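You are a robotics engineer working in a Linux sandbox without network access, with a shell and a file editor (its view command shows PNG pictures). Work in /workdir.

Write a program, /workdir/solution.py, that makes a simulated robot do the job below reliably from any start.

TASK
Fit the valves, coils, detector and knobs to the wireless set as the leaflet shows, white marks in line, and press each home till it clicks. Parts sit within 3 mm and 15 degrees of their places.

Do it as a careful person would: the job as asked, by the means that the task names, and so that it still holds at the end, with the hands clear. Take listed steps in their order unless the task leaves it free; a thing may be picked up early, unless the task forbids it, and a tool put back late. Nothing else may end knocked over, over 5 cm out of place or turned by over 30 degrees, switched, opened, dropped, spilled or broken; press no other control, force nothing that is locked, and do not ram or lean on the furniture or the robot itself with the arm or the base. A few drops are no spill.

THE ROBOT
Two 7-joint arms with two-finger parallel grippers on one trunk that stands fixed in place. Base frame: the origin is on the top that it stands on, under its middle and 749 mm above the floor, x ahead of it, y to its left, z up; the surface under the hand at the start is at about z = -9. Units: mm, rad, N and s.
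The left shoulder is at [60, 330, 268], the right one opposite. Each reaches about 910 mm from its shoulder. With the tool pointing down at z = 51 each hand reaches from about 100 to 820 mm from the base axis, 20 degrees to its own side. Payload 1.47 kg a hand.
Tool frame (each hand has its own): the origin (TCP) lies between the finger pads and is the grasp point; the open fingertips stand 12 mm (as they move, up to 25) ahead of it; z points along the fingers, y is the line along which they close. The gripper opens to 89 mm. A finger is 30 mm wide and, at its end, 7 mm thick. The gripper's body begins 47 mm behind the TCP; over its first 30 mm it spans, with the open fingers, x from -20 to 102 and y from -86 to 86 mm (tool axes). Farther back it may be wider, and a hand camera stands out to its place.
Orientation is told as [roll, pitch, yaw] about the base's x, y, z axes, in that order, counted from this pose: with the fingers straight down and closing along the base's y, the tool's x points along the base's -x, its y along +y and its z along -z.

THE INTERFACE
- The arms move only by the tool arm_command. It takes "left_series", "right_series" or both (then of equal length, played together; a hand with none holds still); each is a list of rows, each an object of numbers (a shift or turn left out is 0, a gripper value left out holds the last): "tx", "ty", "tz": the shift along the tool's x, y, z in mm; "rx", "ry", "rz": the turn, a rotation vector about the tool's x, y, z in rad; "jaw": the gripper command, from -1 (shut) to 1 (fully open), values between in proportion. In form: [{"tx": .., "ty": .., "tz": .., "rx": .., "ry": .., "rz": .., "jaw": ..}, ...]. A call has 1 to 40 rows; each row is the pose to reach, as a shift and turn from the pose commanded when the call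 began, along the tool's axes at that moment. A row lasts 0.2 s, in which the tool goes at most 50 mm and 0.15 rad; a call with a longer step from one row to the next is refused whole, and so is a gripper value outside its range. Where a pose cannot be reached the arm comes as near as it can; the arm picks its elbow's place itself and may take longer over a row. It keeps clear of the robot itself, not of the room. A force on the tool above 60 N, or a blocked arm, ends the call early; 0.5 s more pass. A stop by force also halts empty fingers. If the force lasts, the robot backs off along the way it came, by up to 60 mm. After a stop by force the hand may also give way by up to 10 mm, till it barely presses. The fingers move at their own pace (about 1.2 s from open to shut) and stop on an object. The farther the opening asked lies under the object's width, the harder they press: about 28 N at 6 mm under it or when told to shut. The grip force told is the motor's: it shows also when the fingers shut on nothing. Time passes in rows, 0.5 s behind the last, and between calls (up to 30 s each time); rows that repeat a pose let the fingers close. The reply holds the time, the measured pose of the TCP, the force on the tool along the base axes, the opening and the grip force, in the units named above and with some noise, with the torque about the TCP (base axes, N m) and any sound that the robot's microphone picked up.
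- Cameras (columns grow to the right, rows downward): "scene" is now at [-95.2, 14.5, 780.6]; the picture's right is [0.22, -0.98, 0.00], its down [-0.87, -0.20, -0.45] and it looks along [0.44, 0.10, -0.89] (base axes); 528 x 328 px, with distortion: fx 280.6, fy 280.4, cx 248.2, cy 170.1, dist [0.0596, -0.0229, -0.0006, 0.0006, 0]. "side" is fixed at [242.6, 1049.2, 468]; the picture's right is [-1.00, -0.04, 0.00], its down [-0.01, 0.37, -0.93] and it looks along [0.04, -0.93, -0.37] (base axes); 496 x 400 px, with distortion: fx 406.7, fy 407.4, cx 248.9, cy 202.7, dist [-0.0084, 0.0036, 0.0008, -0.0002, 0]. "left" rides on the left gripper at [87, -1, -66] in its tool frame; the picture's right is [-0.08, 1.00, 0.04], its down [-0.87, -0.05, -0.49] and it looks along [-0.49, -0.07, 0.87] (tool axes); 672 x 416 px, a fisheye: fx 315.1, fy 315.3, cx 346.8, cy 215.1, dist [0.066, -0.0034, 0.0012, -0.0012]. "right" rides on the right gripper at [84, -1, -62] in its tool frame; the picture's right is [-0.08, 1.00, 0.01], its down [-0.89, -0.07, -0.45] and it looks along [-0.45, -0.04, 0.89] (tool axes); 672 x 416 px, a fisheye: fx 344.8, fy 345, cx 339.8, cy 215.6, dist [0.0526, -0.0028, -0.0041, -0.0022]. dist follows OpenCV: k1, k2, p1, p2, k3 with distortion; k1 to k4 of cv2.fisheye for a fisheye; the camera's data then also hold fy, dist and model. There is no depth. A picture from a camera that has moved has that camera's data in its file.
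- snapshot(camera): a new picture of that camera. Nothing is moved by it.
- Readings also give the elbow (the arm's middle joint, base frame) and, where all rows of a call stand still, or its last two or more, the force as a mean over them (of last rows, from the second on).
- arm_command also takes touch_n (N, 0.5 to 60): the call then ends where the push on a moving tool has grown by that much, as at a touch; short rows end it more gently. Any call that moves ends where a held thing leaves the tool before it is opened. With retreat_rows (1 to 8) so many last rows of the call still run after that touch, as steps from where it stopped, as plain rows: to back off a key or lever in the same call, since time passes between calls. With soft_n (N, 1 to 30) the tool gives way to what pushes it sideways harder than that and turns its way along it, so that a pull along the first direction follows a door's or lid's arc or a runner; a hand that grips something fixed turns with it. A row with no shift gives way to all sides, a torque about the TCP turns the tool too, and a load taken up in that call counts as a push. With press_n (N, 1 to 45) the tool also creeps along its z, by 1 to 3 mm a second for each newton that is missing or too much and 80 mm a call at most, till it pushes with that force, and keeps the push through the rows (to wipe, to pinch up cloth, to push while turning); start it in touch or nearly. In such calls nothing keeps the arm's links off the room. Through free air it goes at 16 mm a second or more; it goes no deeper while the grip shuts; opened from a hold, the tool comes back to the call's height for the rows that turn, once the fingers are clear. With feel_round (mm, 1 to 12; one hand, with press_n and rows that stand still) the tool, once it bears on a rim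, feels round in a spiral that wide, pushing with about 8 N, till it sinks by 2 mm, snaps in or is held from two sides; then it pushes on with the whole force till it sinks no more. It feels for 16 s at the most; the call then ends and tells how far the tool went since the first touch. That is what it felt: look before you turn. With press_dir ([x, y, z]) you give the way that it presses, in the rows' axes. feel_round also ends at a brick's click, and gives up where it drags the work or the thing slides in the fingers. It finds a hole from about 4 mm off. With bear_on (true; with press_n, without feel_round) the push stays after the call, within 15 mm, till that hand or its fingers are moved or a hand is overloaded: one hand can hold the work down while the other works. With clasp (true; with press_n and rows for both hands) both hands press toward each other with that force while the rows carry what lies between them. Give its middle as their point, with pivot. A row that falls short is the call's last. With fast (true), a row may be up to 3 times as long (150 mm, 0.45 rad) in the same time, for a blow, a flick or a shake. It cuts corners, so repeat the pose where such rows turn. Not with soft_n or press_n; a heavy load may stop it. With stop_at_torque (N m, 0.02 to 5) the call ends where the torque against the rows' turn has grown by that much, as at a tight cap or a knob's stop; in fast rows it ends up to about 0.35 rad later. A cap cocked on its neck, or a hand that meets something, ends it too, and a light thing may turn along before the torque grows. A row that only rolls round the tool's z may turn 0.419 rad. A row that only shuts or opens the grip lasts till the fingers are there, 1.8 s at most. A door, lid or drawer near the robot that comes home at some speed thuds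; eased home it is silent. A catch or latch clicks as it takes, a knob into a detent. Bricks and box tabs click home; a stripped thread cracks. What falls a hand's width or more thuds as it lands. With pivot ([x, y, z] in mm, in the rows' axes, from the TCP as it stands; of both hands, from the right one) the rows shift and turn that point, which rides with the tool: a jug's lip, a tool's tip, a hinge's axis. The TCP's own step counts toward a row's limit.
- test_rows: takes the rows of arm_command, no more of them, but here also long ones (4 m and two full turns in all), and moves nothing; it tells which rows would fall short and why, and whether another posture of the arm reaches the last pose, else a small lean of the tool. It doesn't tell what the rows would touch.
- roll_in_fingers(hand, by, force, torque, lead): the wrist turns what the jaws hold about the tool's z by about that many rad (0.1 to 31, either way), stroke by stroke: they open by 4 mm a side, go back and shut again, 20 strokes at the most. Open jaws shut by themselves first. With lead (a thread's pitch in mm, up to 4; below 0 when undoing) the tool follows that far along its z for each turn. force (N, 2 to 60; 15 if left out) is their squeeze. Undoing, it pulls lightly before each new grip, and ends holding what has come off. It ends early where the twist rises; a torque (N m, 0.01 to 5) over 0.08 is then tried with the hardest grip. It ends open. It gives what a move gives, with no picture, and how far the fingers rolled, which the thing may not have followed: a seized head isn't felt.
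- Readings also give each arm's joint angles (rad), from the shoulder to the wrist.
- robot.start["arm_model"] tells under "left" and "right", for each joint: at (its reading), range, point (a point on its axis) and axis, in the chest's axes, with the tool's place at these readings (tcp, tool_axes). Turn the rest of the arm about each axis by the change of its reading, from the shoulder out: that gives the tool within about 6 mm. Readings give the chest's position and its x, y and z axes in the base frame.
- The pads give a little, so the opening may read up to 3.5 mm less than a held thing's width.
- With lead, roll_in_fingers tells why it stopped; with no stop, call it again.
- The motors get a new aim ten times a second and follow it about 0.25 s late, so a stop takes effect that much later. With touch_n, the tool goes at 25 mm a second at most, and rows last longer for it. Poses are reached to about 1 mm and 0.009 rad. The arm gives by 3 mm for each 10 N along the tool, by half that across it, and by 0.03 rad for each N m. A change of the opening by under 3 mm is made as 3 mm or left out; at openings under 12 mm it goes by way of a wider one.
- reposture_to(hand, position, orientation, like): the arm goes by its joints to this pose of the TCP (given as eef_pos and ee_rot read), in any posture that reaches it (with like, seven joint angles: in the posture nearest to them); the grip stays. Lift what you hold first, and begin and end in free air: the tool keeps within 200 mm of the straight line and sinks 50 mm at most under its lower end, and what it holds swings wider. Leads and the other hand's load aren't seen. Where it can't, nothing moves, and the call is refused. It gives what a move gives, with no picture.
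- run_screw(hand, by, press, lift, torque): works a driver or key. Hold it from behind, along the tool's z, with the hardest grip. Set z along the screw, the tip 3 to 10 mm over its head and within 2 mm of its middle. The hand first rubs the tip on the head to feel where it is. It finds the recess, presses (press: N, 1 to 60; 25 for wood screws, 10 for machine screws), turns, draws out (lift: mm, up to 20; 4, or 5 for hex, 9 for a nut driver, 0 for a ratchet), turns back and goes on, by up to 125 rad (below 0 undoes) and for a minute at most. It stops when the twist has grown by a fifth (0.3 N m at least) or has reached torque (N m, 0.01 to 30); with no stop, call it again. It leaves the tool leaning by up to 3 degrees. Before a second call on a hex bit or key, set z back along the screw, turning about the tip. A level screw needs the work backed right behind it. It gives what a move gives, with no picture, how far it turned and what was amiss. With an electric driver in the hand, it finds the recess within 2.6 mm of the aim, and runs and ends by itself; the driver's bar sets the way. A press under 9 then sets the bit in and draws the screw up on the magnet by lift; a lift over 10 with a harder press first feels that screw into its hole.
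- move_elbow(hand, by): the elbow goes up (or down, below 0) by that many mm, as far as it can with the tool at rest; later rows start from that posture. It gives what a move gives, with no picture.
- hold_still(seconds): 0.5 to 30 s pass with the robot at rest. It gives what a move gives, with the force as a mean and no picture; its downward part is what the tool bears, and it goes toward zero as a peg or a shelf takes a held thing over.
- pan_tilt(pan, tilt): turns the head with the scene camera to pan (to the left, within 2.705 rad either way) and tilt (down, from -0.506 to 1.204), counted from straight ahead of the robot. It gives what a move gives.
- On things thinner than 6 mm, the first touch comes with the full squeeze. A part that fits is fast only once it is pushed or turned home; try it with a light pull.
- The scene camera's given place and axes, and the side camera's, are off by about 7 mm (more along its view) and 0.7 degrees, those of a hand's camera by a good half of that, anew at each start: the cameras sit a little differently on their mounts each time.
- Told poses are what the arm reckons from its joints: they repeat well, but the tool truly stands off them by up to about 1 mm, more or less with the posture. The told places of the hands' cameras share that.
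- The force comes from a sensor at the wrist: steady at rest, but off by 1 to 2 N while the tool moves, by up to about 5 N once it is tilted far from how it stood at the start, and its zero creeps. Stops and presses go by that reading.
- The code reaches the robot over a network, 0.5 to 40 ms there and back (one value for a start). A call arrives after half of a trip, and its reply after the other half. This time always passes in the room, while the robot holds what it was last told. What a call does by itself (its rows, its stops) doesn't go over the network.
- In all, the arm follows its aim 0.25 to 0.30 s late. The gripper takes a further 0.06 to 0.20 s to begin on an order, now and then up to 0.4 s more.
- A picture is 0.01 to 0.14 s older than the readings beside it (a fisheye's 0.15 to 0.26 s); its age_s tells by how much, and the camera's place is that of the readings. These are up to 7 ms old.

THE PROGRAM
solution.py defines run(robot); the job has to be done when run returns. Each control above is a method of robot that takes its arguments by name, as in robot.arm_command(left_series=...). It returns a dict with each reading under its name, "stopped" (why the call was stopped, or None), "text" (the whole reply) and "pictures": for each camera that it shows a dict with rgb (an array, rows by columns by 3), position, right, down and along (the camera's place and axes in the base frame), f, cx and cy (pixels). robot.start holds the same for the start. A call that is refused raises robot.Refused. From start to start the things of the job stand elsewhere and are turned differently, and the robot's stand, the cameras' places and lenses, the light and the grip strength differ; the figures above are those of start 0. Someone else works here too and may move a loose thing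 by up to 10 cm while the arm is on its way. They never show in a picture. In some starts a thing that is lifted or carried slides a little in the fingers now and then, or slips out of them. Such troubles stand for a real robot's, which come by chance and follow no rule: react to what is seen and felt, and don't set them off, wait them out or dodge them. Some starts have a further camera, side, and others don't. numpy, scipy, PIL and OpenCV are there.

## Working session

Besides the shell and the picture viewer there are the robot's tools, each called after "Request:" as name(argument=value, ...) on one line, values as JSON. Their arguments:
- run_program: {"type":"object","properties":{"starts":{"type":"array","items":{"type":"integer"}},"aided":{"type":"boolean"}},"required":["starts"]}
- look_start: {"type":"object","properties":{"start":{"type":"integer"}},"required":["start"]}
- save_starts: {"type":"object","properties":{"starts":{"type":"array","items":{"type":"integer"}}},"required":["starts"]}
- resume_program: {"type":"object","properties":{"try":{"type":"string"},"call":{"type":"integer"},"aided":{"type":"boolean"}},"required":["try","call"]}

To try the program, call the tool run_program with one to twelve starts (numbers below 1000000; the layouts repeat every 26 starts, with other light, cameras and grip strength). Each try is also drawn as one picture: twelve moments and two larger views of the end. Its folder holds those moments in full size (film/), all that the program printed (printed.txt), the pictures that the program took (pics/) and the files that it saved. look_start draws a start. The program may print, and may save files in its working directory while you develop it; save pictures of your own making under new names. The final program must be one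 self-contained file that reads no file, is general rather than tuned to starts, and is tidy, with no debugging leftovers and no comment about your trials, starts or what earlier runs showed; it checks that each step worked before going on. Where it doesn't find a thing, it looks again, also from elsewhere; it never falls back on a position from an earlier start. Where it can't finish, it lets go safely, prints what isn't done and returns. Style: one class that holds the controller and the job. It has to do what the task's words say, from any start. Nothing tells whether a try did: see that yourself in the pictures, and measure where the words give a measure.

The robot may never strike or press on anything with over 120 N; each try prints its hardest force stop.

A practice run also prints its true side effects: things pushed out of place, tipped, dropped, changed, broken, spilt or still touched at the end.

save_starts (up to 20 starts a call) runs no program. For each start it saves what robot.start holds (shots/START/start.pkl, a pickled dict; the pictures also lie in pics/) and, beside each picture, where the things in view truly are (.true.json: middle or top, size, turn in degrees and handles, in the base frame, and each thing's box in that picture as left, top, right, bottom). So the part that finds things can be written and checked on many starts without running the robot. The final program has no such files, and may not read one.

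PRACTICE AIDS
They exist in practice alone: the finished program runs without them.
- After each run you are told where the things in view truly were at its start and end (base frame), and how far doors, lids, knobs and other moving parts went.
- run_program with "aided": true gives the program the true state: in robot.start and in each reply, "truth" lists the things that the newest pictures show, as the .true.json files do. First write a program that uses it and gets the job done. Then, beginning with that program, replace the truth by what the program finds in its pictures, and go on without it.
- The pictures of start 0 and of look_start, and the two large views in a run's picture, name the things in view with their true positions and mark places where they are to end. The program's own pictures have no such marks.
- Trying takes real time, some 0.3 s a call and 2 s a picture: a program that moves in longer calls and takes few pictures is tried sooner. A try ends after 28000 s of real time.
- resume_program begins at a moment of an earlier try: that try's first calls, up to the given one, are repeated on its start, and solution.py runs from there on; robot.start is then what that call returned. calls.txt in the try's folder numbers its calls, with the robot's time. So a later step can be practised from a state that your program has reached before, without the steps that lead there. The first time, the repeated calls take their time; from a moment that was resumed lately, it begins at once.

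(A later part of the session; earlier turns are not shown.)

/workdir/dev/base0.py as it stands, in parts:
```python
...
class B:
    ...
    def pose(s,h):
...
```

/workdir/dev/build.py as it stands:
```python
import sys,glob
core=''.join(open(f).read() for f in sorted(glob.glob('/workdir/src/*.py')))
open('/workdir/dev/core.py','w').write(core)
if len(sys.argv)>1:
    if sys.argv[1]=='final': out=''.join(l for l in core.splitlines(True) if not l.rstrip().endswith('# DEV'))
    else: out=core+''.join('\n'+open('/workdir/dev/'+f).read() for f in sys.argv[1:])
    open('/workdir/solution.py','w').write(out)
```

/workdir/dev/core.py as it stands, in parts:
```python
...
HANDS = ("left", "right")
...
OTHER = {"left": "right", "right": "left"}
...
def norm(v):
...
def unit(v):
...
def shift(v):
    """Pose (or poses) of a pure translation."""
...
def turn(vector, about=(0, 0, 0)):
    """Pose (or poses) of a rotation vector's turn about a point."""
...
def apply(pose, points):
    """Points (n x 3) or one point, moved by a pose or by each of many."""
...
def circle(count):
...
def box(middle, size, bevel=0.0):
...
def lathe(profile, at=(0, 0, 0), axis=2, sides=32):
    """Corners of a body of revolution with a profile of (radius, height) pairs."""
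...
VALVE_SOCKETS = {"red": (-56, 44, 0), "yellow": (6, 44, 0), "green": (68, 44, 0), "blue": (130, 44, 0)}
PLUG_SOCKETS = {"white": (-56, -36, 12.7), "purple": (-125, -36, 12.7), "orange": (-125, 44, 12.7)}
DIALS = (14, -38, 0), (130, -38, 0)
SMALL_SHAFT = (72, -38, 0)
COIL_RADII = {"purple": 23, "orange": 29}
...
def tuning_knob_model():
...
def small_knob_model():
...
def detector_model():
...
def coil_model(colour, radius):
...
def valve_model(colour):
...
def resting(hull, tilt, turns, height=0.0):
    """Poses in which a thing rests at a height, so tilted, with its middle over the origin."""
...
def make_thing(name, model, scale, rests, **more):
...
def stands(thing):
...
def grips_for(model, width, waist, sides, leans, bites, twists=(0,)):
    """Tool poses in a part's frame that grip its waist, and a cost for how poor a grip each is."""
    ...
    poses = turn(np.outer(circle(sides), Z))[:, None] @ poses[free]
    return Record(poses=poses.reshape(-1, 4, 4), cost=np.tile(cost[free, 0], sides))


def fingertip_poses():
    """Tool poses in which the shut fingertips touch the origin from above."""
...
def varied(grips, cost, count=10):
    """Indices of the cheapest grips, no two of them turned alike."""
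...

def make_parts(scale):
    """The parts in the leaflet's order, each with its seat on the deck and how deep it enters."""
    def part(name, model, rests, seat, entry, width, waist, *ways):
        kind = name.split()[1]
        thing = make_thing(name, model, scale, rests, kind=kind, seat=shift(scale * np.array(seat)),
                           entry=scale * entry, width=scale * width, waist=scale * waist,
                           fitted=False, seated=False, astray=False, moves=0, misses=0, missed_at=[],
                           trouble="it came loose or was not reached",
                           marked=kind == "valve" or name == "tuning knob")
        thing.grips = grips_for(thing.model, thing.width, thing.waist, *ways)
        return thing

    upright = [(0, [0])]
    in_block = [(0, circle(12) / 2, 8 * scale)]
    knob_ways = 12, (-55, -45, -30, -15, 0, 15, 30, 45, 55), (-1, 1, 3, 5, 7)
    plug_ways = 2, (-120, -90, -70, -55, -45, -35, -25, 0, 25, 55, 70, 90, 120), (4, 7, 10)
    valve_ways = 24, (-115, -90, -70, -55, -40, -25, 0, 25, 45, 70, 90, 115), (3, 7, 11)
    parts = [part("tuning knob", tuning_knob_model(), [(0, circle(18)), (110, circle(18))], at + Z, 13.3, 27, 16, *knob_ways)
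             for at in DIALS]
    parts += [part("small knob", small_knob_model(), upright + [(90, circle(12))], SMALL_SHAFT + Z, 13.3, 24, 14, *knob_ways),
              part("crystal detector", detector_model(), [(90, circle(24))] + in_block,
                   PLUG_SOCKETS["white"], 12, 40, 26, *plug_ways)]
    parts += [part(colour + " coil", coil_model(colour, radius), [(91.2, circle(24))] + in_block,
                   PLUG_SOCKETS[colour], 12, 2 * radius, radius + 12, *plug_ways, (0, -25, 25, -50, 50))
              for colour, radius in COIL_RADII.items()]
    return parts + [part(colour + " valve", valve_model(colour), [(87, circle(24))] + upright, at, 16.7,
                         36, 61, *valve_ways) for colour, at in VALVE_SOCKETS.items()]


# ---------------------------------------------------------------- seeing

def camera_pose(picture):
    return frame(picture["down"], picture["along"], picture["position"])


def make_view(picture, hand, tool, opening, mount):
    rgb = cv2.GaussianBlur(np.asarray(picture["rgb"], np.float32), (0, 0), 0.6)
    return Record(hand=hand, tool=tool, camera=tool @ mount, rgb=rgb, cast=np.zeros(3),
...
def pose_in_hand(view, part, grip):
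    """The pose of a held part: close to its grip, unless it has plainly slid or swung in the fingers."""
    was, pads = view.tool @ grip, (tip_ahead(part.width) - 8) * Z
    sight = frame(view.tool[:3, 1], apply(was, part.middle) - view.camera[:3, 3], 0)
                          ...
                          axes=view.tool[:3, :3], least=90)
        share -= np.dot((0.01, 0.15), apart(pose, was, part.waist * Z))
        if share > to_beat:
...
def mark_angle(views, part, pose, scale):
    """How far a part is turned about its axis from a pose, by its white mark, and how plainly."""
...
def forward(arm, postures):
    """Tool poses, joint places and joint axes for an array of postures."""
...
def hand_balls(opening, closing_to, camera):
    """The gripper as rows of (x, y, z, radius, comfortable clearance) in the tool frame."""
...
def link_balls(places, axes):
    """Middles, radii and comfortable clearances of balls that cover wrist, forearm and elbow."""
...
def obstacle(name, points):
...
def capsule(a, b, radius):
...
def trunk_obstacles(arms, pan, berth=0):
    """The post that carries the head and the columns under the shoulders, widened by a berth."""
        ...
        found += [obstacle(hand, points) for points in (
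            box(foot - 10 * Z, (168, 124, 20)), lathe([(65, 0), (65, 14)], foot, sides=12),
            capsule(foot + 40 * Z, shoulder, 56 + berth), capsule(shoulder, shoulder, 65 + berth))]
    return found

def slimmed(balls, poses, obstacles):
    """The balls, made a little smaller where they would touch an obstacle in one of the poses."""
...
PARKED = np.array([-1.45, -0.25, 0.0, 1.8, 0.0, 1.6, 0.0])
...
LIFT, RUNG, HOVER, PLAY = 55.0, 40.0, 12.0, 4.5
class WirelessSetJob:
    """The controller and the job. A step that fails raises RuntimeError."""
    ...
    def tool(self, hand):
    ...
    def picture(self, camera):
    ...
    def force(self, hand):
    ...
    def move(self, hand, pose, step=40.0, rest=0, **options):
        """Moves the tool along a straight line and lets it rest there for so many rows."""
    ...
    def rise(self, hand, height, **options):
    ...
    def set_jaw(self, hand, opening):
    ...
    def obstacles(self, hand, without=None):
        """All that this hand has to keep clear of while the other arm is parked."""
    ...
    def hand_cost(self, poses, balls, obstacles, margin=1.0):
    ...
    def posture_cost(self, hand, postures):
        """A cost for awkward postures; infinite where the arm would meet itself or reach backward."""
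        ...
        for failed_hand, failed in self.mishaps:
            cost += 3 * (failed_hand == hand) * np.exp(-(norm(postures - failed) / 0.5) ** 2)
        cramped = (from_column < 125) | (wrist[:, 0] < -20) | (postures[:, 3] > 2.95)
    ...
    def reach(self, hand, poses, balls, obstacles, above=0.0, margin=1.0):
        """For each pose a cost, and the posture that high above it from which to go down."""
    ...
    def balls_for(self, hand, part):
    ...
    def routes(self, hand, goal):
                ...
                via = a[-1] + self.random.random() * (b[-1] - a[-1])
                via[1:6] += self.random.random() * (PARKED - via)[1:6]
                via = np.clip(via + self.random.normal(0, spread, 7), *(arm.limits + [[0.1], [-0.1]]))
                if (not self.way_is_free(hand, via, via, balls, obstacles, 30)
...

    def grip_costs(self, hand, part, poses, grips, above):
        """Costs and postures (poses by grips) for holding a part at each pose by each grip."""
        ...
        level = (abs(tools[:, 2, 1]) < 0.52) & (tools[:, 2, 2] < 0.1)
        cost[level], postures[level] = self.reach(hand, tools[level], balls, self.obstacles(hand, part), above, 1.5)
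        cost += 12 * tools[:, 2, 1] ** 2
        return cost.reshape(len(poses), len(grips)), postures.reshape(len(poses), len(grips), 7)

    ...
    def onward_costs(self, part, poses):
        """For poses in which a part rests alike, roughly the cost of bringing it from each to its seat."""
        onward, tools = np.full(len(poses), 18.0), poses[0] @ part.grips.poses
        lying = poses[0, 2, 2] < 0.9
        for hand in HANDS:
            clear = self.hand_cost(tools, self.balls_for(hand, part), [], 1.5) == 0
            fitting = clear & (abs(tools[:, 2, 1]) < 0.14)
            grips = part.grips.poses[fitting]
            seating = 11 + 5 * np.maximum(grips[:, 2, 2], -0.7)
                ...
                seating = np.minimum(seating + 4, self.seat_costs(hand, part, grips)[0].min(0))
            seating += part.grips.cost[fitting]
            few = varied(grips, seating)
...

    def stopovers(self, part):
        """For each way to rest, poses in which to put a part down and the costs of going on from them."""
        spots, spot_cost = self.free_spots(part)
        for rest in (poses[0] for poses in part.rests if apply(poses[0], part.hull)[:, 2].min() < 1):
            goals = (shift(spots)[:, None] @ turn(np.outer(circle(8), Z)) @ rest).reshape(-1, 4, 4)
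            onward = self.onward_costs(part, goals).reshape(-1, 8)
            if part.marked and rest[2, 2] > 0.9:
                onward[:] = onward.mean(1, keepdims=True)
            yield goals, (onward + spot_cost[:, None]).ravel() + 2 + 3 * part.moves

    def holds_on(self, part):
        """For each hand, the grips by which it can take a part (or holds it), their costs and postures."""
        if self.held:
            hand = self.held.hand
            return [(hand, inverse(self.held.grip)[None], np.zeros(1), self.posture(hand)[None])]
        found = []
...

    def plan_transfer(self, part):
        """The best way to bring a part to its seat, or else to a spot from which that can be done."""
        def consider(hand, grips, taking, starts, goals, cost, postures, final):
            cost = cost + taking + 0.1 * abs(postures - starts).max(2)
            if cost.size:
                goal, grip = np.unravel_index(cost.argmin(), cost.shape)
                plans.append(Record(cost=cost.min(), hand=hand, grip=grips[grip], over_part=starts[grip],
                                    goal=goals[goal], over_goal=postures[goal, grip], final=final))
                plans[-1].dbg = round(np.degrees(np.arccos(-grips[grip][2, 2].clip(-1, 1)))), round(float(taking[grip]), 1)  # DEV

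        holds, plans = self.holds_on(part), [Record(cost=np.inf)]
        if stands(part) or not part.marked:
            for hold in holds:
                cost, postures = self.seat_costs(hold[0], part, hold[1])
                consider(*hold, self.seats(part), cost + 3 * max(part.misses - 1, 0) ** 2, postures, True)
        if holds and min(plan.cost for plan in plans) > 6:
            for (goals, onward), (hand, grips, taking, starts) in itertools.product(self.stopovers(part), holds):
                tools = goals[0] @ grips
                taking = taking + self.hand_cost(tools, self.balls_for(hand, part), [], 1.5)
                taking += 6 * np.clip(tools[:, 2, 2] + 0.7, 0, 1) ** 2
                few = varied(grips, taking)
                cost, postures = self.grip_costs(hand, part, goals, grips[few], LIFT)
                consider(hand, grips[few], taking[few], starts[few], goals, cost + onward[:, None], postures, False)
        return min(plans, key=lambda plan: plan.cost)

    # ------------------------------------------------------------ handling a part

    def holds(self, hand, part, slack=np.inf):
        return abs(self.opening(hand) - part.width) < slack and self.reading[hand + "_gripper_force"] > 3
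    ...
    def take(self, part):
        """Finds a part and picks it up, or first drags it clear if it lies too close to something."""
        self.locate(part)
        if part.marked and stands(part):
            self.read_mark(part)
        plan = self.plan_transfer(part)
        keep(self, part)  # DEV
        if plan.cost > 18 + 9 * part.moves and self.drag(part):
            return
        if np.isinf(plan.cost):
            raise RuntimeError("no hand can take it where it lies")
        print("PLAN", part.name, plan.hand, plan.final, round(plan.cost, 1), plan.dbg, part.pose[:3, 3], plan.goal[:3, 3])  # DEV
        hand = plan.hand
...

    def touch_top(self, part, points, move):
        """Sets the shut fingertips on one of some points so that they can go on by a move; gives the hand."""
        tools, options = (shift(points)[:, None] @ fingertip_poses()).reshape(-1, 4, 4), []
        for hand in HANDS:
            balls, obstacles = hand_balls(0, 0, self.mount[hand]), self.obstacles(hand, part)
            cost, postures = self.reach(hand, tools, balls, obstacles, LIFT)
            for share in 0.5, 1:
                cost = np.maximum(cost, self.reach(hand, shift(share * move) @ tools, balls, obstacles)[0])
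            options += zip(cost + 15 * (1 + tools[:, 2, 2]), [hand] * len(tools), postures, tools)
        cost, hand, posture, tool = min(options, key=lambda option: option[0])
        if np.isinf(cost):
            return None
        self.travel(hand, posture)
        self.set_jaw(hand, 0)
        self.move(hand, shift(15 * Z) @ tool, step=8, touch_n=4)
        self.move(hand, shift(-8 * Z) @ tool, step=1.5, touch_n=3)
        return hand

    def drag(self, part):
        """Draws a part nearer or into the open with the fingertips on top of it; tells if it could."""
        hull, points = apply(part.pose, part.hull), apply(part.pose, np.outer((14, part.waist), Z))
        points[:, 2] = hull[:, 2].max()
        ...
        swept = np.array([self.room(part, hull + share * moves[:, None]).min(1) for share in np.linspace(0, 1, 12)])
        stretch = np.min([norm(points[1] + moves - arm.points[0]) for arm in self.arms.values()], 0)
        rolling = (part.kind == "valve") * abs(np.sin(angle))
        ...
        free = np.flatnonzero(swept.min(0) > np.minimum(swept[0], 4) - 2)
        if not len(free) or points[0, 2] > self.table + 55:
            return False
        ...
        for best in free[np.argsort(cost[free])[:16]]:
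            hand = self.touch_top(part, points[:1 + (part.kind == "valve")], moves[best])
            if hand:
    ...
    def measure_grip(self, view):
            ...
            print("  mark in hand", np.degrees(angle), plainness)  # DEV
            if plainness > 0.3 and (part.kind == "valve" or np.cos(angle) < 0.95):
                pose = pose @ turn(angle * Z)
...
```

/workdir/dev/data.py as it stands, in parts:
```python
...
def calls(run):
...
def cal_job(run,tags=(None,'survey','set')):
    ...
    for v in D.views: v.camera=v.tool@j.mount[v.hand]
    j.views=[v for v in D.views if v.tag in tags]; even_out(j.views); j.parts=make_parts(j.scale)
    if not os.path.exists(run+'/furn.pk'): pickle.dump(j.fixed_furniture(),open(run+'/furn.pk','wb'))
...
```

```bash
cd /workdir/dev; cat > tmp.py <<'E'
from ed import *
# grip families
sub("""    return Record(poses=poses.reshape(-1, 4, 4), cost=np.tile(cost[free, 0], sides))
""","""    return Record(width=width, waist=waist, poses=poses.reshape(-1, 4, 4), cost=np.tile(cost[free, 0], sides))


def squaring(grips):
    \"\"\"For each grip the turn about the part's axis that brings it to the upper side of the lying part.\"\"\"
    closing = grips[:, :3, 1] * np.where(grips[:, 2:3, 0] > 0, -1, 1)
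    return turn(np.outer(-np.arctan2(closing[:, 1], closing[:, 0]), Z))
""")
swap('make_parts','''def make_parts(scale):
    """The parts in the leaflet's order, each with its seat on the deck and how deep it enters.

    rests are the ways in which a part can lie, and rocks tells from what tilt it settles into
    some of them. A knob has a second kind of grip, for when it lies upside down.
    """
    def part(name, model, rests, seat, entry, *grips, rocks=()):
        kind = name.split()[1]
        thing = make_thing(name, model, scale, rests, kind=kind, seat=shift(scale * np.array(seat)),
                           entry=scale * entry, marked=kind == "valve" or name == "tuning knob",
                           fitted=False, seated=False, astray=False, moves=0, misses=0, missed_at=[],
                           rocks=rocks, trouble="it came loose or was not reached")
        thing.grip_kinds = [grips_for(thing.model, scale * width, scale * waist, *ways)
                            for width, waist, *ways in grips]
        thing.grips = thing.grip_kinds[0]
        return thing

    def either_way(*angles):
        return np.unique(np.outer((-1, 1), angles))

    upright, upside_down, in_block = (0, [0]), (180, [0]), (0, circle(12) / 2, 8 * scale)
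    from_top = 12, either_way(0, 15, 30, 45, 55, 70, 90), (-1, 1, 3, 5, 7)
    from_foot = 12, either_way(125, 135, 145, 155, 179), (-1, 1, 3, 5, 7)
    plug_ways = 2, (-120, -90, -70, -55, -45, -35, -25, 0, 25, 55, 70, 90, 120), (4, 7, 10)
    valve_ways = 24, (-115, -90, -70, -55, -40, -25, 0, 25, 45, 70, 90, 115), (3, 7, 11)
    parts = [part("tuning knob", tuning_knob_model(), [(0, circle(18)), (110, circle(18)), upside_down],
                  at + Z, 13.3, (27, 16, *from_top), (44, 1.5, *from_foot), rocks=[45]) for at in DIALS]
    parts += [part("small knob", small_knob_model(), [upright, (90, circle(12)), upside_down],
                   SMALL_SHAFT + Z, 13.3, (24, 14, *from_top), (24, 9, *from_foot), rocks=[25, 110]),
              part("crystal detector", detector_model(), [(90, circle(24)), in_block],
                   PLUG_SOCKETS["white"], 12, (40, 26, *plug_ways))]
    parts += [part(colour + " coil", coil_model(colour, radius), [(91.2, circle(24)), in_block],
                   PLUG_SOCKETS[colour], 12, (2 * radius, radius + 12, *plug_ways, either_way(0, 25, 50)))
              for colour, radius in COIL_RADII.items()]
    return parts + [part(colour + " valve", valve_model(colour), [(87, circle(24)), upright], at, 16.7,
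                         (36, 61, *valve_ways)) for colour, at in VALVE_SOCKETS.items()]
''')
sub("part.width","part.grips.width",0); sub("part.waist","part.grips.waist",0)
sub("""        onward, tools = np.full(len(poses), 18.0), poses[0] @ part.grips.poses
        lying = poses[0, 2, 2] < 0.9
""","""        usual, lying = part.grip_kinds[0], poses[0, 2, 2] < 0.9
        onward, tools = np.full(len(poses), 18.0), poses[0] @ usual.poses
""")
sub("grips = part.grips.poses[fitting]","grips = usual.poses[fitting]")
sub("seating += part.grips.cost[fitting]","seating += usual.cost[fitting]")
sub("""        cost[level], postures[level] = self.reach(hand, tools[level], balls, self.obstacles(hand, part), above, 1.5)
""","""        cost[level], postures[level] = self.reach(hand, tools[level], balls, self.obstacles(hand, part),
                                                  above, self.margin())
""")
sub("""    def grip_costs(self""","""    def margin(self):
        \"\"\"The least room for the fingers: a grip is chosen with some to spare for how it turns out.\"\"\"
        return -1.0 if self.held else 1.5

    def grip_costs(self""")
swap('.stopovers','''    def stopovers(self, part):
        """For each way to put a part down, the poses in which to do so and the costs of going on."""
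        spots, spot_cost = self.free_spots(part)
        places = (shift(spots)[:, None] @ turn(np.outer(circle(8), Z))).reshape(-1, 4, 4)
        for (rest, *_), tilt in itertools.zip_longest(part.rests, part.rocks):
            if apply(rest, part.hull)[:, 2].min() > 1 or rest[2, 2] < -0.9 < part.pose[2, 2]:
                continue
            onward = self.onward_costs(part, places @ rest).reshape(-1, 8)
            if part.marked and rest[2, 2] > 0.9:
                onward[:] = onward.mean(1, keepdims=True)
            cost = (onward + spot_cost[:, None]).ravel() + 2 + 3 * part.moves
            yield places @ rest, cost
            if tilt:
                yield places @ resting(part.hull, tilt, [0]), cost + 2
''')
swap('.plan_transfer','''    def plan_transfer(self, part):
        """The best way to bring a part to its seat, or else to a spot from which that can be done."""
        def consider(hand, grips, taking, starts, goals, cost, postures, final):
            cost = cost + taking + 0.1 * abs(postures - starts).max(2)
            if cost.size:
                goal, grip = np.unravel_index(cost.argmin(), cost.shape)
                plans.append(Record(cost=cost.min(), taking=taking[grip], hand=hand, grip=grips[grip],
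                                    goal=goals[goal] @ (np.eye(4) if final else squaring(grips)[grip]),
                                    over_part=starts[grip], over_goal=postures[goal, grip], final=final))
                plans[-1].dbg = round(np.degrees(np.arccos(-grips[grip][2, 2].clip(-1, 1)))), round(float(taking[grip]), 1)  # DEV

        holds, plans = self.holds_on(part), [Record(cost=np.inf, taking=np.inf)]
        if stands(part) or not part.marked:
            for hold in holds:
                cost, postures = self.seat_costs(hold[0], part, hold[1])
                consider(*hold, self.seats(part), cost + 3 * max(part.misses - 1, 0) ** 2, postures, True)
        if holds and min(plan.cost for plan in plans) > 6:
            for (goals, onward), (hand, grips, taking, starts) in itertools.product(self.stopovers(part), holds):
                squared = squaring(grips) @ grips
                tools = goals[0] @ squared
                laying = self.hand_cost(tools, self.balls_for(hand, part), [], self.margin())
                laying += 6 * np.clip(tools[:, 2, 2] + 0.7, 0, 1) ** 2
                few = varied(squared, taking + laying)
                cost, postures = self.grip_costs(hand, part, goals, squared[few], LIFT)
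                cost += onward[:, None] + laying[few]
                consider(hand, grips[few], taking[few], starts[few], goals, cost, postures, False)
        return min(plans, key=lambda plan: plan.cost)
''')
sub("""        self.locate(part)
        if part.marked""","""        self.locate(part)
        part.grips = part.grip_kinds[-1 if part.pose[2, 2] < -0.7 else 0]
        if part.marked""")
sub("if plan.cost > 18 + 9 * part.moves and","if plan.taking > 11 + 9 * part.moves and")
sub("""        if part.marked and stands(part):
            angle, plainness = mark_angle([view]""","""        if part.kind == "valve" and stands(part):
            angle, plainness = mark_angle([view]""")
sub("""if plainness > 0.3 and (part.kind == "valve" or np.cos(angle) < 0.95):""","if plainness > 0.3:")
sub("""        if np.isinf(plan.cost):
            raise RuntimeError("there is no place""","""        if np.isinf(plan.cost):
            self.put_away()
            raise RuntimeError("there is no place""")
E
python3 tmp.py; python3 build.py; grep -n "trunk_obstacles" ../src/*.py
cat > tmp.py <<'E'
from data import *
j,p=state(188,410)
ims=[]
for s,n in ((188,331),(188,327)):
    pass
for i,(nm,kw,r) in enumerate(calls(rundir(188))):
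    if nm=='snapshot' and 320<i<333: print(i); ims.append(cv2.imdecode(r['pictures'][kw['camera']]['rgb'],1)[...,::-1])
    if i>333: break
cv2.imwrite('/workdir/v/a.png',np.hstack(ims))
E
OMP_NUM_THREADS=1 python3 tmp.py
```

```text
../src/c_arm.py:120:def trunk_obstacles(arms, pan, berth=0):
../src/e_motion.py:87:        found = trunk_obstacles(self.arms, self.reading["head pan, tilt"][0], berth=22)
../src/f_look.py:158:        return (trunk_obstacles(self.arms, self.reading["head pan, tilt"][0]) + fitted
328
331
```

View /workdir/v/a.png

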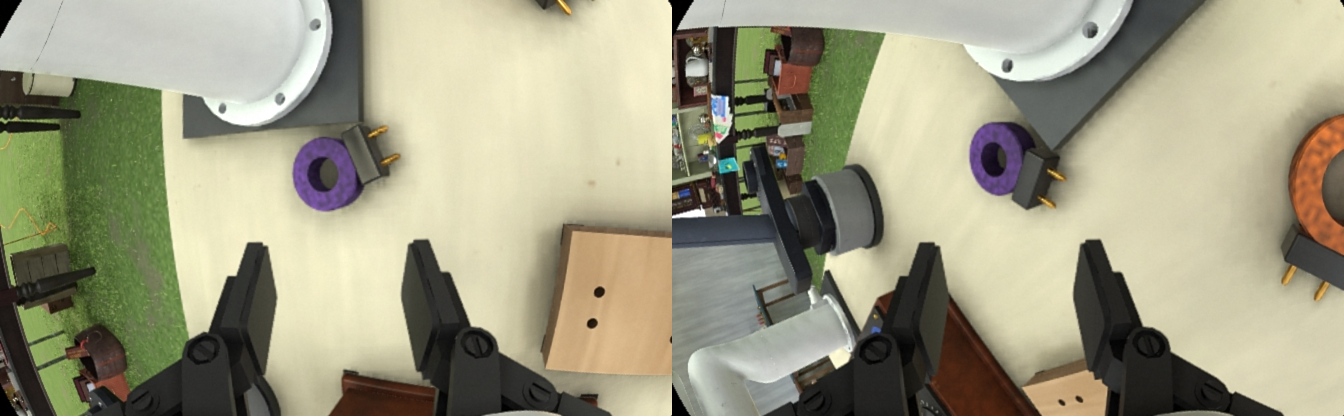

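```bash
cd /workdir/dev; grep -c "squaring" ../src/*.py; cat > tmp.py <<'E'
from data import *
ims=[]
for s,lo,hi in ((201,380,392),(199,395,407)):
  for i,(nm,kw,r) in enumerate(calls(rundir(s))):
    if nm=='snapshot' and lo<i<=hi: print(s,i); last=cv2.imdecode(r['pictures'][kw['camera']]['rgb'],1)[...,::-1]
    if i>hi: break
  ims.append(last)
cv2.imwrite('/workdir/v/a.png',np.hstack(ims))
E
OMP_NUM_THREADS=1 python3 tmp.py; W=250 ./lg.sh 201 "finds no way" 14 2;  W=250 ./lg.sh 199 "finds no way" 6 2
```

```text
../src/a_geometry.py:0
../src/b1_things.py:1
../src/b2_vision.py:0
../src/c_arm.py:0
../src/d_const.py:0
../src/e_motion.py:0
../src/f_look.py:0
../src/g_plan.py:2
../src/h_job.py:0
  #376 travel/<genexpr>/swing l t634.1 p[340.8, 252.1, 102.2] F[0.0, 0.2, 0.5] w31.0 g0.0  
  #377 travel/<genexpr>/swing REFUSED it found no way there; nothing moved
  #379 swing/glide/follow l t639.9 p[250.0, 271.1, 79.4] F[0.5, 0.3, 0.4] w31.0 g0.0  
  #380 <genexpr>/swing/glide left hand would fall short: row 26 (row 26: the arm would meet the robot's body; short by 5.0 mm and 0.01 rad; no clear posture reaches the last pose from here; it does with the tool turned by [0.45, 0.01, -0.26] rad abou
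  #381 travel/<genexpr>/swing l t642.5 p[304.8, 190.8, 128.4] F[-0.1, -1.1, 0.7] w31.0 g0.1   cpu 1.4
  #382 travel/<genexpr>/swing REFUSED it found no way there; nothing moved
  #384 swing/glide/follow l t647.4 p[235.5, 247.7, 89.0] F[-0.2, 0.2, 0.8] w31.0 g0.0  
  #385 <genexpr>/swing/glide left hand would fall short: row 20 (row 20: the arm would meet the robot's body; short by 7.0 mm and 0.03 rad; no clear posture reaches the last pose from here; it does with the tool turned by [0.33, -0.34, -0.19] rad abo
  #386 travel/<genexpr>/swing l t650.4 p[339.9, 141.4, 173.2] F[0.2, -0.7, 1.2] w31.0 g0.1   cpu 1.5
  #387 travel/<genexpr>/swing l t651.5 p[531.6, 215.4, 373.9] F[0.8, -1.2, 1.1] w31.0 g0.0  
  #388 travel/<genexpr>/swing l t652.7 p[338.8, 140.6, 173.0] F[0.3, -0.8, 0.9] w31.0 g0.1  
  #389 travel/<genexpr>/swing REFUSED it found no way there; nothing moved
  #391 swing/glide/follow l t659.5 p[245.4, 198.3, 101.8] F[-0.1, 0.3, 0.8] w31.0 g0.0  
  #392 <genexpr>/swing/glide left hand would fall short: row 30, 31 (row 30: the arm would meet the robot's body; short by 4.0 mm and 0.01 rad; no clear posture reaches the last pose from here; it does with the tool turned by [0.17, -0.17, -0.08] rad
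TROUBLE small knob the left arm finds no way to its goal
  #393 rise/move/follow l t660.9 p[245.4, 197.6, 142.5] F[0.1, -0.2, 0.6] w31.0 g0.0  
  #394 <genexpr>/swing/swing l t663.1 p[394.4, 57.2, 190.8] F[1.4, -0.6, 0.2] w31.0 g0.0  
  #405 spot/look_at/look l t650.8 p[112.4, 54.6, 96.6] F[-0.2, -0.1, 0.0] w51.6 g0.0  
  #406 spot/look_at/look snap left
spot purple coil [(0.62, 17, -0.02), (0.09, 4, -0.02), (0.04, 48, 1.0)]
located OFF [-0.14  0.13  0.83] yaw 0.4 tilt 91
PLAN purple coil left False 11.3 (120, 4.5) [ 60.11 130.41   6.34] [330.73 242.73   6.33]
  #407 next_step/take/set_jaw l t658.1 p[112.4, 54.6, 95.5] F[-0.5, 0.1, 0.3] w57.6 g0.0   cpu 5.2
TROUBLE purple coil the left arm finds no way to its goal
  #408 rise/move/follow l t662.1 p[112.0, 55.0, 135.4] F[0.1, -0.3, 0.3] w57.6 g0.1   cpu 2.6
  #409 travel/<genexpr>/swing l t664.0 p[96.2, 126.3, 195.1] F[-0.3, -0.2, 0.2] w57.6 g0.0  Traceback (most recent call last):
  File "/workdir/dev/tmp.py", line 7, in <module>
    ims.append(last)
               ^^^^
NameError: name 'last' is not defined. Did you mean: 'list'?
```

View /workdir/v/a.png

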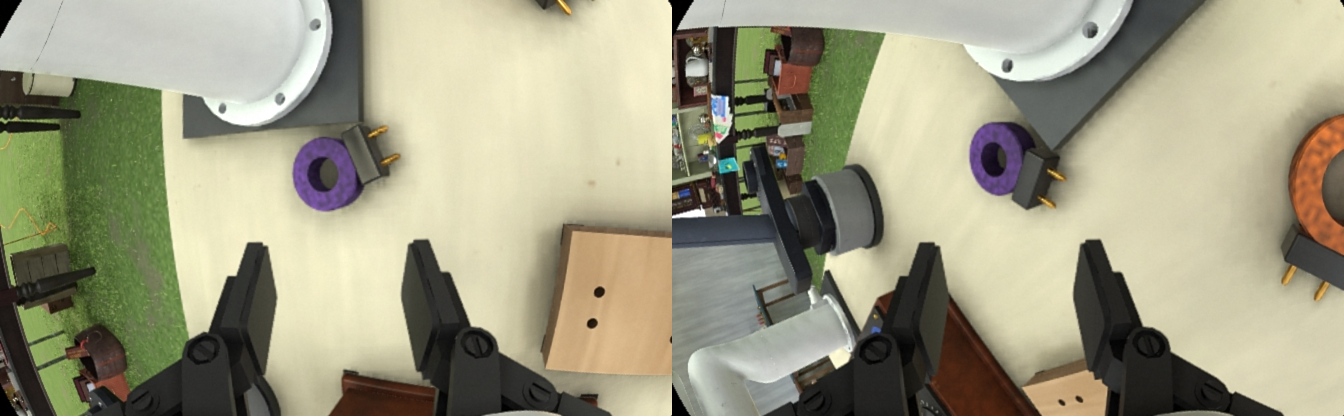

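```bash
cd /workdir/dev; cat tself.py | head -40; grep -h "would meet" ../runs/01[57]_*/log.txt | sed -E 's/.*(would meet [a-z'"'"' ]*).*/\1/' | sort | uniq -c
```

```text
from data import *
import re
def rows_poses(aim,rows): return np.array([aim@shift([r.get(k,0) for k in('tx','ty','tz')])@turn([r.get(k,0) for k in('rx','ry','rz')]) for r in rows])
def one(run):
    bad=[];good=[]
    for i,(n,kw,r) in enumerate(calls(run)):
        if n=='start': st=r; arms={h:make_arm(r,h) for h in HANDS}
        if not isinstance(r,dict): continue
        m=re.search(r'\(row (\d+): the arm would meet ([a-z\' ]+); short by ([\d.]+)',r.get('text',''))
        if m:
            h='left' if 'left_series' in kw else 'right'; P=rows_poses(tool_of(last,h),kw[h+'_series']); q=np.array([last[h+'_joint angles']])
            for p in P[:int(m[1])]: q,ok=solve_arm(arms[h],p[None],q)
            if n=='arm_command': q=np.array([r[h+'_joint angles']])
            bad.append((run[-3:],i,h,m[2],n,q[0],np.array(last[OTHER[h]+'_joint angles']),st['head pan, tilt'][0]))
        if 'left_eef_pos' in r:
            last=r; good.append((run[-3:],i,r['left_joint angles'],r['right_joint angles'],st['head pan, tilt'][0]))
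    return bad,good
if __name__=='__main__':
    R=Pool(2).map(one,[r for r in sorted(glob.glob('/workdir/runs/01[1356789]_*')) if os.path.exists(r+'/calls.pk')])
    pickle.dump((sum([r[0] for r in R],[]),sum([r[1] for r in R],[])),open('self.pk','wb'))
     42 would meet the other arm
     49 would meet the robot's body
```

```bash
cd /workdir/dev; OMP_NUM_THREADS=1 python3 tself.py; cat > tmp.py <<'E'
from data import *
bad,good=pickle.load(open('self.pk','rb'))
j,p=restore('017_start201',380)
def seg(P,a,b):
    t=np.clip((P-a)@(b-a)/norm(b-a)**2,0,1); return norm(P-a-t[...,None]*(b-a))
seen=set()
for s,i,h,what,n,q,qo,pan in bad:
    if int(s)<180 or (s,i//25) in seen: continue
    seen.add((s,i//25))
    T,pl,ax=forward(j.arms[h],q[None]); b=hand_balls(40,40,j.mount[h]); M=apply(T[0],b[:,:3]); m,r,_=link_balls(pl,ax)
    M=np.r_[M,m[0,:5]]; R=np.r_[b[:,3],r[:5]]; o=[]
    po=forward(j.arms[OTHER[h]],qo[None])[1][0]
    for nm,a,c in (('own',pl[0,1]*(1,1,0),pl[0,1]),('oth',po[1]*(1,1,0),po[1]),('up',po[1],po[3]),('post',apply(turn(pan*Z),(0,0,0)),apply(turn(pan*Z),(-140,0,780)))):
        d=seg(M,a,c)-R; o.append(f'{nm} {d.min():.0f}#{d.argmin()-len(b)}')
    print(s,i,h[0],what[4:9],n[:4],T[0,:3,3].round(),q.round(1),*o)
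E
OMP_NUM_THREADS=1 python3 tmp.py
```

```text
188 1246 l other arm_ [ 207. -238.  346.] [0.7 0.7 0.7 0.9 0.2 1.8 1.4] own 393#4 oth 154#-40 up 137#-40 post 308#4
201 374 l robot test [165. 304.  83.] [ 0.7  0.2 -0.7  2.6 -3.  -0.9  3. ] own 79#-75 oth 585#-17 up 597#-16 post 310#-17
201 380 l robot test [165. 305.  84.] [ 0.7  0.2 -0.7  2.6 -3.  -0.9  3. ] own 79#-75 oth 585#-17 up 597#-16 post 310#-17
201 409 l robot arm_ [162. 298. 100.] [-0.2  0.6  0.6  2.4  2.9 -1.3  0.4] own 78#-58 oth 506#0 up 511#0 post 292#-49
201 430 l robot test [161. 302.  84.] [-0.1  0.2  0.5  2.6  3.  -0.9 -3. ] own 80#-41 oth 530#0 up 530#0 post 292#-17
201 453 l robot test [160. 301.  85.] [-0.2  0.2  0.6  2.6  3.  -0.9 -3. ] own 78#-41 oth 528#0 up 528#0 post 291#-17
201 478 l robot test [159. 299.  84.] [-0.2  0.2  0.6  2.6  3.  -0.9 -3. ] own 79#-41 oth 528#0 up 528#0 post 289#-17
201 521 l robot arm_ [164. 297.  88.] [-0.9  1.6  1.7  2.8  2.2 -1.7 -1.6] own 83#-41 oth 488#1 up 485#0 post 280#0
```

```bash
cd /workdir/dev; cat > x_exp.py <<'E'
def run(robot):
    global _P
    _P=Proxy(robot); j=WirelessSetJob(_P); h='left'; t0=j.tool(h)
    def where():
        j.picture(h); return np.array([t for t in _P.last_truth if t['name']=='purple coil'][0]['centre'])
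    c0=where()
    for name,off_,pre,n in (('asis',0,0,5),('pre5',0,1,5),('pre10',0,1,10),('ring',-6,1,5),('plug',6,1,5),('hole',-21,0,5)):
        c=where(); t=shift((c-c0)*(1,1,0)+off_*unit([1,0.3,0]))@t0
        j.rise(h,15); j.move(h,shift(15*Z)@t); j.move(h,shift(-8*Z)@t,step=1.5,touch_n=3); z=j.tool(h)[2,3]
        d=(-j.aim[h][2,:3]).tolist()
        if pre: j.move(h,j.aim[h],rest=3,press_n=n,press_dir=d)
        F=j.force(h); z1=j.tool(h)[2,3]
        j.move(h,shift([15,3,0])@j.aim[h],step=4,press_n=n,press_dir=d)
        say(name,z,z1,F,j.tool(h)[2,3],j.force(h),where()-c)
    j.rise(h,40)
E
python3 build.py proxy.py x_exp.py
```

```text
(no output)
```

Request:
resume_program(try="017_start188", call=337, aided=true)

```text
start 188: the program ran to its end; ended at 557 s after 44 calls; force stops 0; side effects: none; picture: runs/018_start188/film.png
truly, at the start (base frame, mm): wireless set middle [231.0, -103.0, 34.0], turned 94.0 degrees; green valve middle [444.0, -15.0, 8.0], turned 81.0 degrees; red valve middle [467.0, -271.0, 8.0], turned -63.0 degrees; blue valve middle [480.0, -372.0, 8.0], turned 155.0 degrees; yellow valve middle [447.0, -155.0, 8.0], turned 131.0 degrees; orange coil middle [256.0, 367.0, -1.0], turned -148.0 degrees; purple coil middle [130.0, 236.0, 0.0], turned -65.0 degrees; crystal detector middle [229.0, 168.0, 0.0], turned -150.0 degrees; tuning knob middle [553.0, 312.0, 3.0], turned 122.0 degrees; small knob middle [192.0, 134.0, 3.0], turned 157.0 degrees; tuning knob middle [375.0, 281.0, 3.0], turned 51.0 degrees; coil block middle [346.0, 161.0, 1.0], turned -91.0 degrees; leaflet middle [644.0, 6.0, 116.0], turned -95.0 degrees; valve block middle [357.0, -388.0, -3.0], turned -86.0 degrees
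truly, at the end (base frame, mm): wireless set middle [231.0, -103.0, 34.0], turned 94.0 degrees; green valve middle [444.0, -15.0, 8.0], turned 81.0 degrees; red valve middle [467.0, -271.0, 8.0], turned -63.0 degrees; blue valve middle [480.0, -372.0, 8.0], turned 155.0 degrees; yellow valve middle [447.0, -155.0, 8.0], turned 131.0 degrees; orange coil middle [256.0, 367.0, -1.0], turned -148.0 degrees; purple coil middle [157.0, 243.0, 0.0], turned -71.0 degrees; crystal detector middle [273.0, -160.0, 86.0], turned 94.0 degrees; tuning knob middle [270.0, -86.0, 75.0], turned 96.0 degrees; small knob middle [267.0, -25.0, 75.0], turned 157.0 degrees; tuning knob middle [263.0, 37.0, 75.0], turned 93.0 degrees; coil block middle [346.0, 161.0, 1.0], turned -91.0 degrees
asis 37.6 37.6 [-0.3  1.8 -1. ] 37.4 [-1.7  1.6  3.5] [0. 0. 1.]
pre5 37.7 37.5 [-0.75  2.33  4.43] 37.7 [-3.4  0.5  5.4] [6. 0. 1.]
pre10 37.7 37.5 [-0.56  4.64 10.5 ] 36.3 [-0.1  1.5 -1.4] [-3.  1. -1.]
ring 36.6 36.5 [0.48 2.48 4.13] 36.4 [-1.6  1.5  3.9] [12.  2.  0.]
plug 37.7 37.5 [-0.28  2.3   4.72] 37.7 [-0.2  1.8 -1. ] [0. 0. 1.]
hole 30.1 30.1 [-0.2  1.5 -1.2] 28.1 [-3.1  0.5  4.4] [12.  4.  0.]
```

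```bash
cd /workdir/dev; cat > tmp.py <<'E'
from ed import *
sub("""            box(foot - 10 * Z, (168, 124, 20)), lathe([(65, 0), (65, 14)], foot, sides=12),
            capsule(foot + 40 * Z, shoulder, 56 + berth), capsule(shoulder, shoulder, 65 + berth))]
""","""            lathe([(65, -12), (65, 14)], foot, sides=12), capsule(foot + 40 * Z, shoulder, 56 + berth),
            capsule(shoulder, shoulder, 65 + berth))]
""")
sub("""        return (trunk_obstacles(self.arms, self.reading["head pan, tilt"][0]) + fitted
""","""        plates = [obstacle("plate", box(arm.points[0] * (1, 1, 0) - 10 * Z, (168, 124, 20)))
                  for arm in self.arms.values()]
        return (trunk_obstacles(self.arms, self.reading["head pan, tilt"][0]) + plates + fitted
""")
sub("cost += 3 * (failed_hand == hand)","cost += 5 * (failed_hand == hand)")
swap('.touch_top','''    def touch_top(self, part, points, move):
        """Sets the shut fingertips on a point, best the first, so that they can go on by a move; gives the hand."""
        options = []
        for hand, (index, point) in itertools.product(HANDS, enumerate(points)):
            tools = shift(point) @ fingertip_poses()
            balls, obstacles = hand_balls(0, 0, self.mount[hand]), self.obstacles(hand, part)
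            cost, postures = self.reach(hand, tools, balls, obstacles, LIFT)
            for share in 0.5, 1:
                cost = np.maximum(cost, self.reach(hand, shift(share * move) @ tools, balls, obstacles)[0])
            cost += 15 * (1 + tools[:, 2, 2]) + 2 * (index > 0)
            options.append((cost.min(), hand, postures[cost.argmin()], tools[cost.argmin()]))
        cost, hand, posture, tool = min(options, key=lambda option: option[0])
        if np.isinf(cost):
            return None
        self.set_jaw(hand, 0)
        self.travel(hand, posture)
        self.mishaps.append((hand, posture))
        self.move(hand, shift(15 * Z) @ tool, step=8, touch_n=4)
        self.move(hand, shift(-8 * Z) @ tool, step=1.5, touch_n=3)
        return hand
''')
sub("""        hull, points = apply(part.pose, part.hull), apply(part.pose, np.outer((14, part.grips.waist), Z))
        points[:, 2] = hull[:, 2].max()
""","""        hull, waist = apply(part.pose, part.hull), part.grips.waist
        along = {"coil": (waist, 18, 2 * waist - 18), "valve": (14, waist)}.get(part.kind, [14])
        points = apply(part.pose, np.outer(along, Z))
        points[:, 2] = hull[:, 2].max()
        points[0, 2] -= 8 * (part.kind == "coil")
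""")
sub("norm(points[1] + moves - arm.points[0])","norm(hull.mean(0) + moves - arm.points[0])")
sub("points[0, 2] > self.table + 55","hull[:, 2].max() > self.table + 55")
sub("""points[:1 + (part.kind == "valve")], moves[best])""","points, moves[best])")
E
python3 tmp.py; python3 build.py; cat > tmp.py <<'E'
from data import *
j,p=state(199,407)
pl=j.plan_transfer(p); print(pl.hand,pl.cost,pl.dbg,pl.over_part)
h=pl.hand; arm=j.arms[h]; ends=(j.posture(h),pl.over_part); ob=j.obstacles(h)
print(ends[0],nearest(j,h,ends[0]),nearest(j,h,ends[1]),forward(arm,np.array(ends))[0][:,:3,3],j.posture_cost(h,np.array(ends)))
balls=slimmed(j.balls_now(h),forward(arm,np.array(ends))[0],ob)
for e in ends:
    L=j.ladder(h,e,balls,ob); print(len(L),j.posture_cost(h,np.array(L)),[nearest(j,h,q)[0] for q in L])
for k in range(5):
    t=time.time(); r=next(j.routes(h,pl.over_part),None); print(r and (r[0],len(r[1])),time.time()-t)
j,p=state(188,410); pl=j.plan_transfer(p); print(pl.cost,getattr(pl,'dbg',0))
E
OMP_NUM_THREADS=1 python3 tmp.py
```

```text
left 11.368213134782064 (120, 4.5) [ 1.39 -0.   -0.46  2.79 -2.35 -0.7   0.54]
[0.96 0.15 0.17 2.34 0.31 1.35 2.36] [(18, 'post', -46), (25, 'post', -75), (33, 'post', -52)] [(15, 'post', -49), (23, 'post', -57), (23, 'post', -49)] [[112.    54.34  95.34]
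 [ 25.02 119.42  81.86]] [0.02 3.02]
8 [0.02 0.02 0.02 0.02 0.02 0.02 0.02 0.02] [(18, 'post', -46), (33, 'post', -76), (40, 'post', -75), (46, 'post', -75), (52, 'post', -75), (57, 'post', -75), (63, 'post', -75), (69, 'post', -75)]
8 [3.02 3.09 3.13 3.14 3.15 3.15 3.15 3.14] [(15, 'post', -49), (21, 'post', -57), (21, 'post', -2), (19, 'post', -2), (18, 'post', -2), (18, 'post', -2), (19, 'post', -2), (22, 'post', -2)]
None 2.062748908996582
None 1.9686000347137451
None 2.11454176902771
(0.0, 4) 1.9543402194976807
None 2.000075340270996Traceback (most recent call last):
  File "/workdir/dev/tmp.py", line 11, in <module>
    j,p=state(188,410); pl=j.plan_transfer(p); print(pl.cost,getattr(pl,'dbg',0))
        ~~~~~^^^^^^^^^
  File "/workdir/dev/data.py", line 113, in state
    r=rundir(start).split('/')[-1]; j,p=restore(r,n,at); f=f'/tmp/plan_{r}.pk'
                                        ~~~~~~~^^^^^^^^
  File "/workdir/dev/data.py", line 73, in restore
    run=rundir(run); k=[d for d in dumps(run) if d[0]=='keep' and d[1]<=n][-1]; last=None
                                   ~~~~~^^^^^
  File "/workdir/dev/data.py", line 66, in dumps
    f=open(run+'/dump.pk','rb')
FileNotFoundError: [Errno 2] No such file or directory: '/workdir/runs/018_start188/dump.pk'
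```

```bash
cd /workdir/dev; cat > tmp.py <<'E'
from ed import *
sub("""                via[1:6] += self.random.random() * (PARKED - via)[1:6]
""","""                via[0] -= self.random.random() * max(via[0], 0)
                via[1:6] += self.random.random() * self.random.integers(2, size=5) * (PARKED - via)[1:6]
""")
E
cat > troute.py <<'E'
from data import *
def one(s):
    j,p=state('017_start%d'%s,400); rng=np.random.default_rng(0); o=[]; t0=time.time(); hops=[]
    for h in HANDS:
        Q=[]
        for p in j.parts:
            if p.pose is None or p.fitted: continue
            (c,),(q,)=j.grip_costs(h,p,p.pose[None],p.grips.poses[::3],LIFT); g=np.flatnonzero(c<9)
            Q+=list(q[rng.choice(g,2)]) if len(g) else []
        for k in range(10 if len(Q)>1 else 0):
            a,b=(Q[i] for i in rng.choice(len(Q),2,replace=False)); j.reading[h+'_joint angles']=a; j.reading[h+'_gripper_width']=45
            r=next(j.routes(h,b),None); o.append(r is not None); hops+=[len(r[1])] if r else []
    return s,sum(o),len(o),round(np.mean(hops),1),round(time.time()-t0)
if __name__=='__main__':
    print(Pool(2).map(one,[199,201,188,195]))
    j,p=state('017_start199',407); pl=j.plan_transfer(p); t=time.time()
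    print([(r and len(r[1])) for r in (next(j.routes(pl.hand,pl.over_part),None) for k in range(8))],time.time()-t)
E
OMP_NUM_THREADS=1 python3 troute.py; python3 tmp.py; python3 build.py; OMP_NUM_THREADS=1 python3 troute.py
```

```text
[(199, 19, 20, np.float64(1.6), 10), (201, 20, 20, np.float64(1.3), 6), (188, 20, 20, np.float64(1.1), 2), (195, 20, 20, np.float64(2.0), 7)]
[None, None, None, 4, None, 4, None, 3] 14.75209927558899
[(199, 20, 20, np.float64(1.4), 6), (201, 20, 20, np.float64(1.4), 5), (188, 20, 20, np.float64(1.1), 1), (195, 20, 20, np.float64(1.6), 5)]
[3, 3, 4, 4, 3, 3, 4, 3] 4.731593370437622
```

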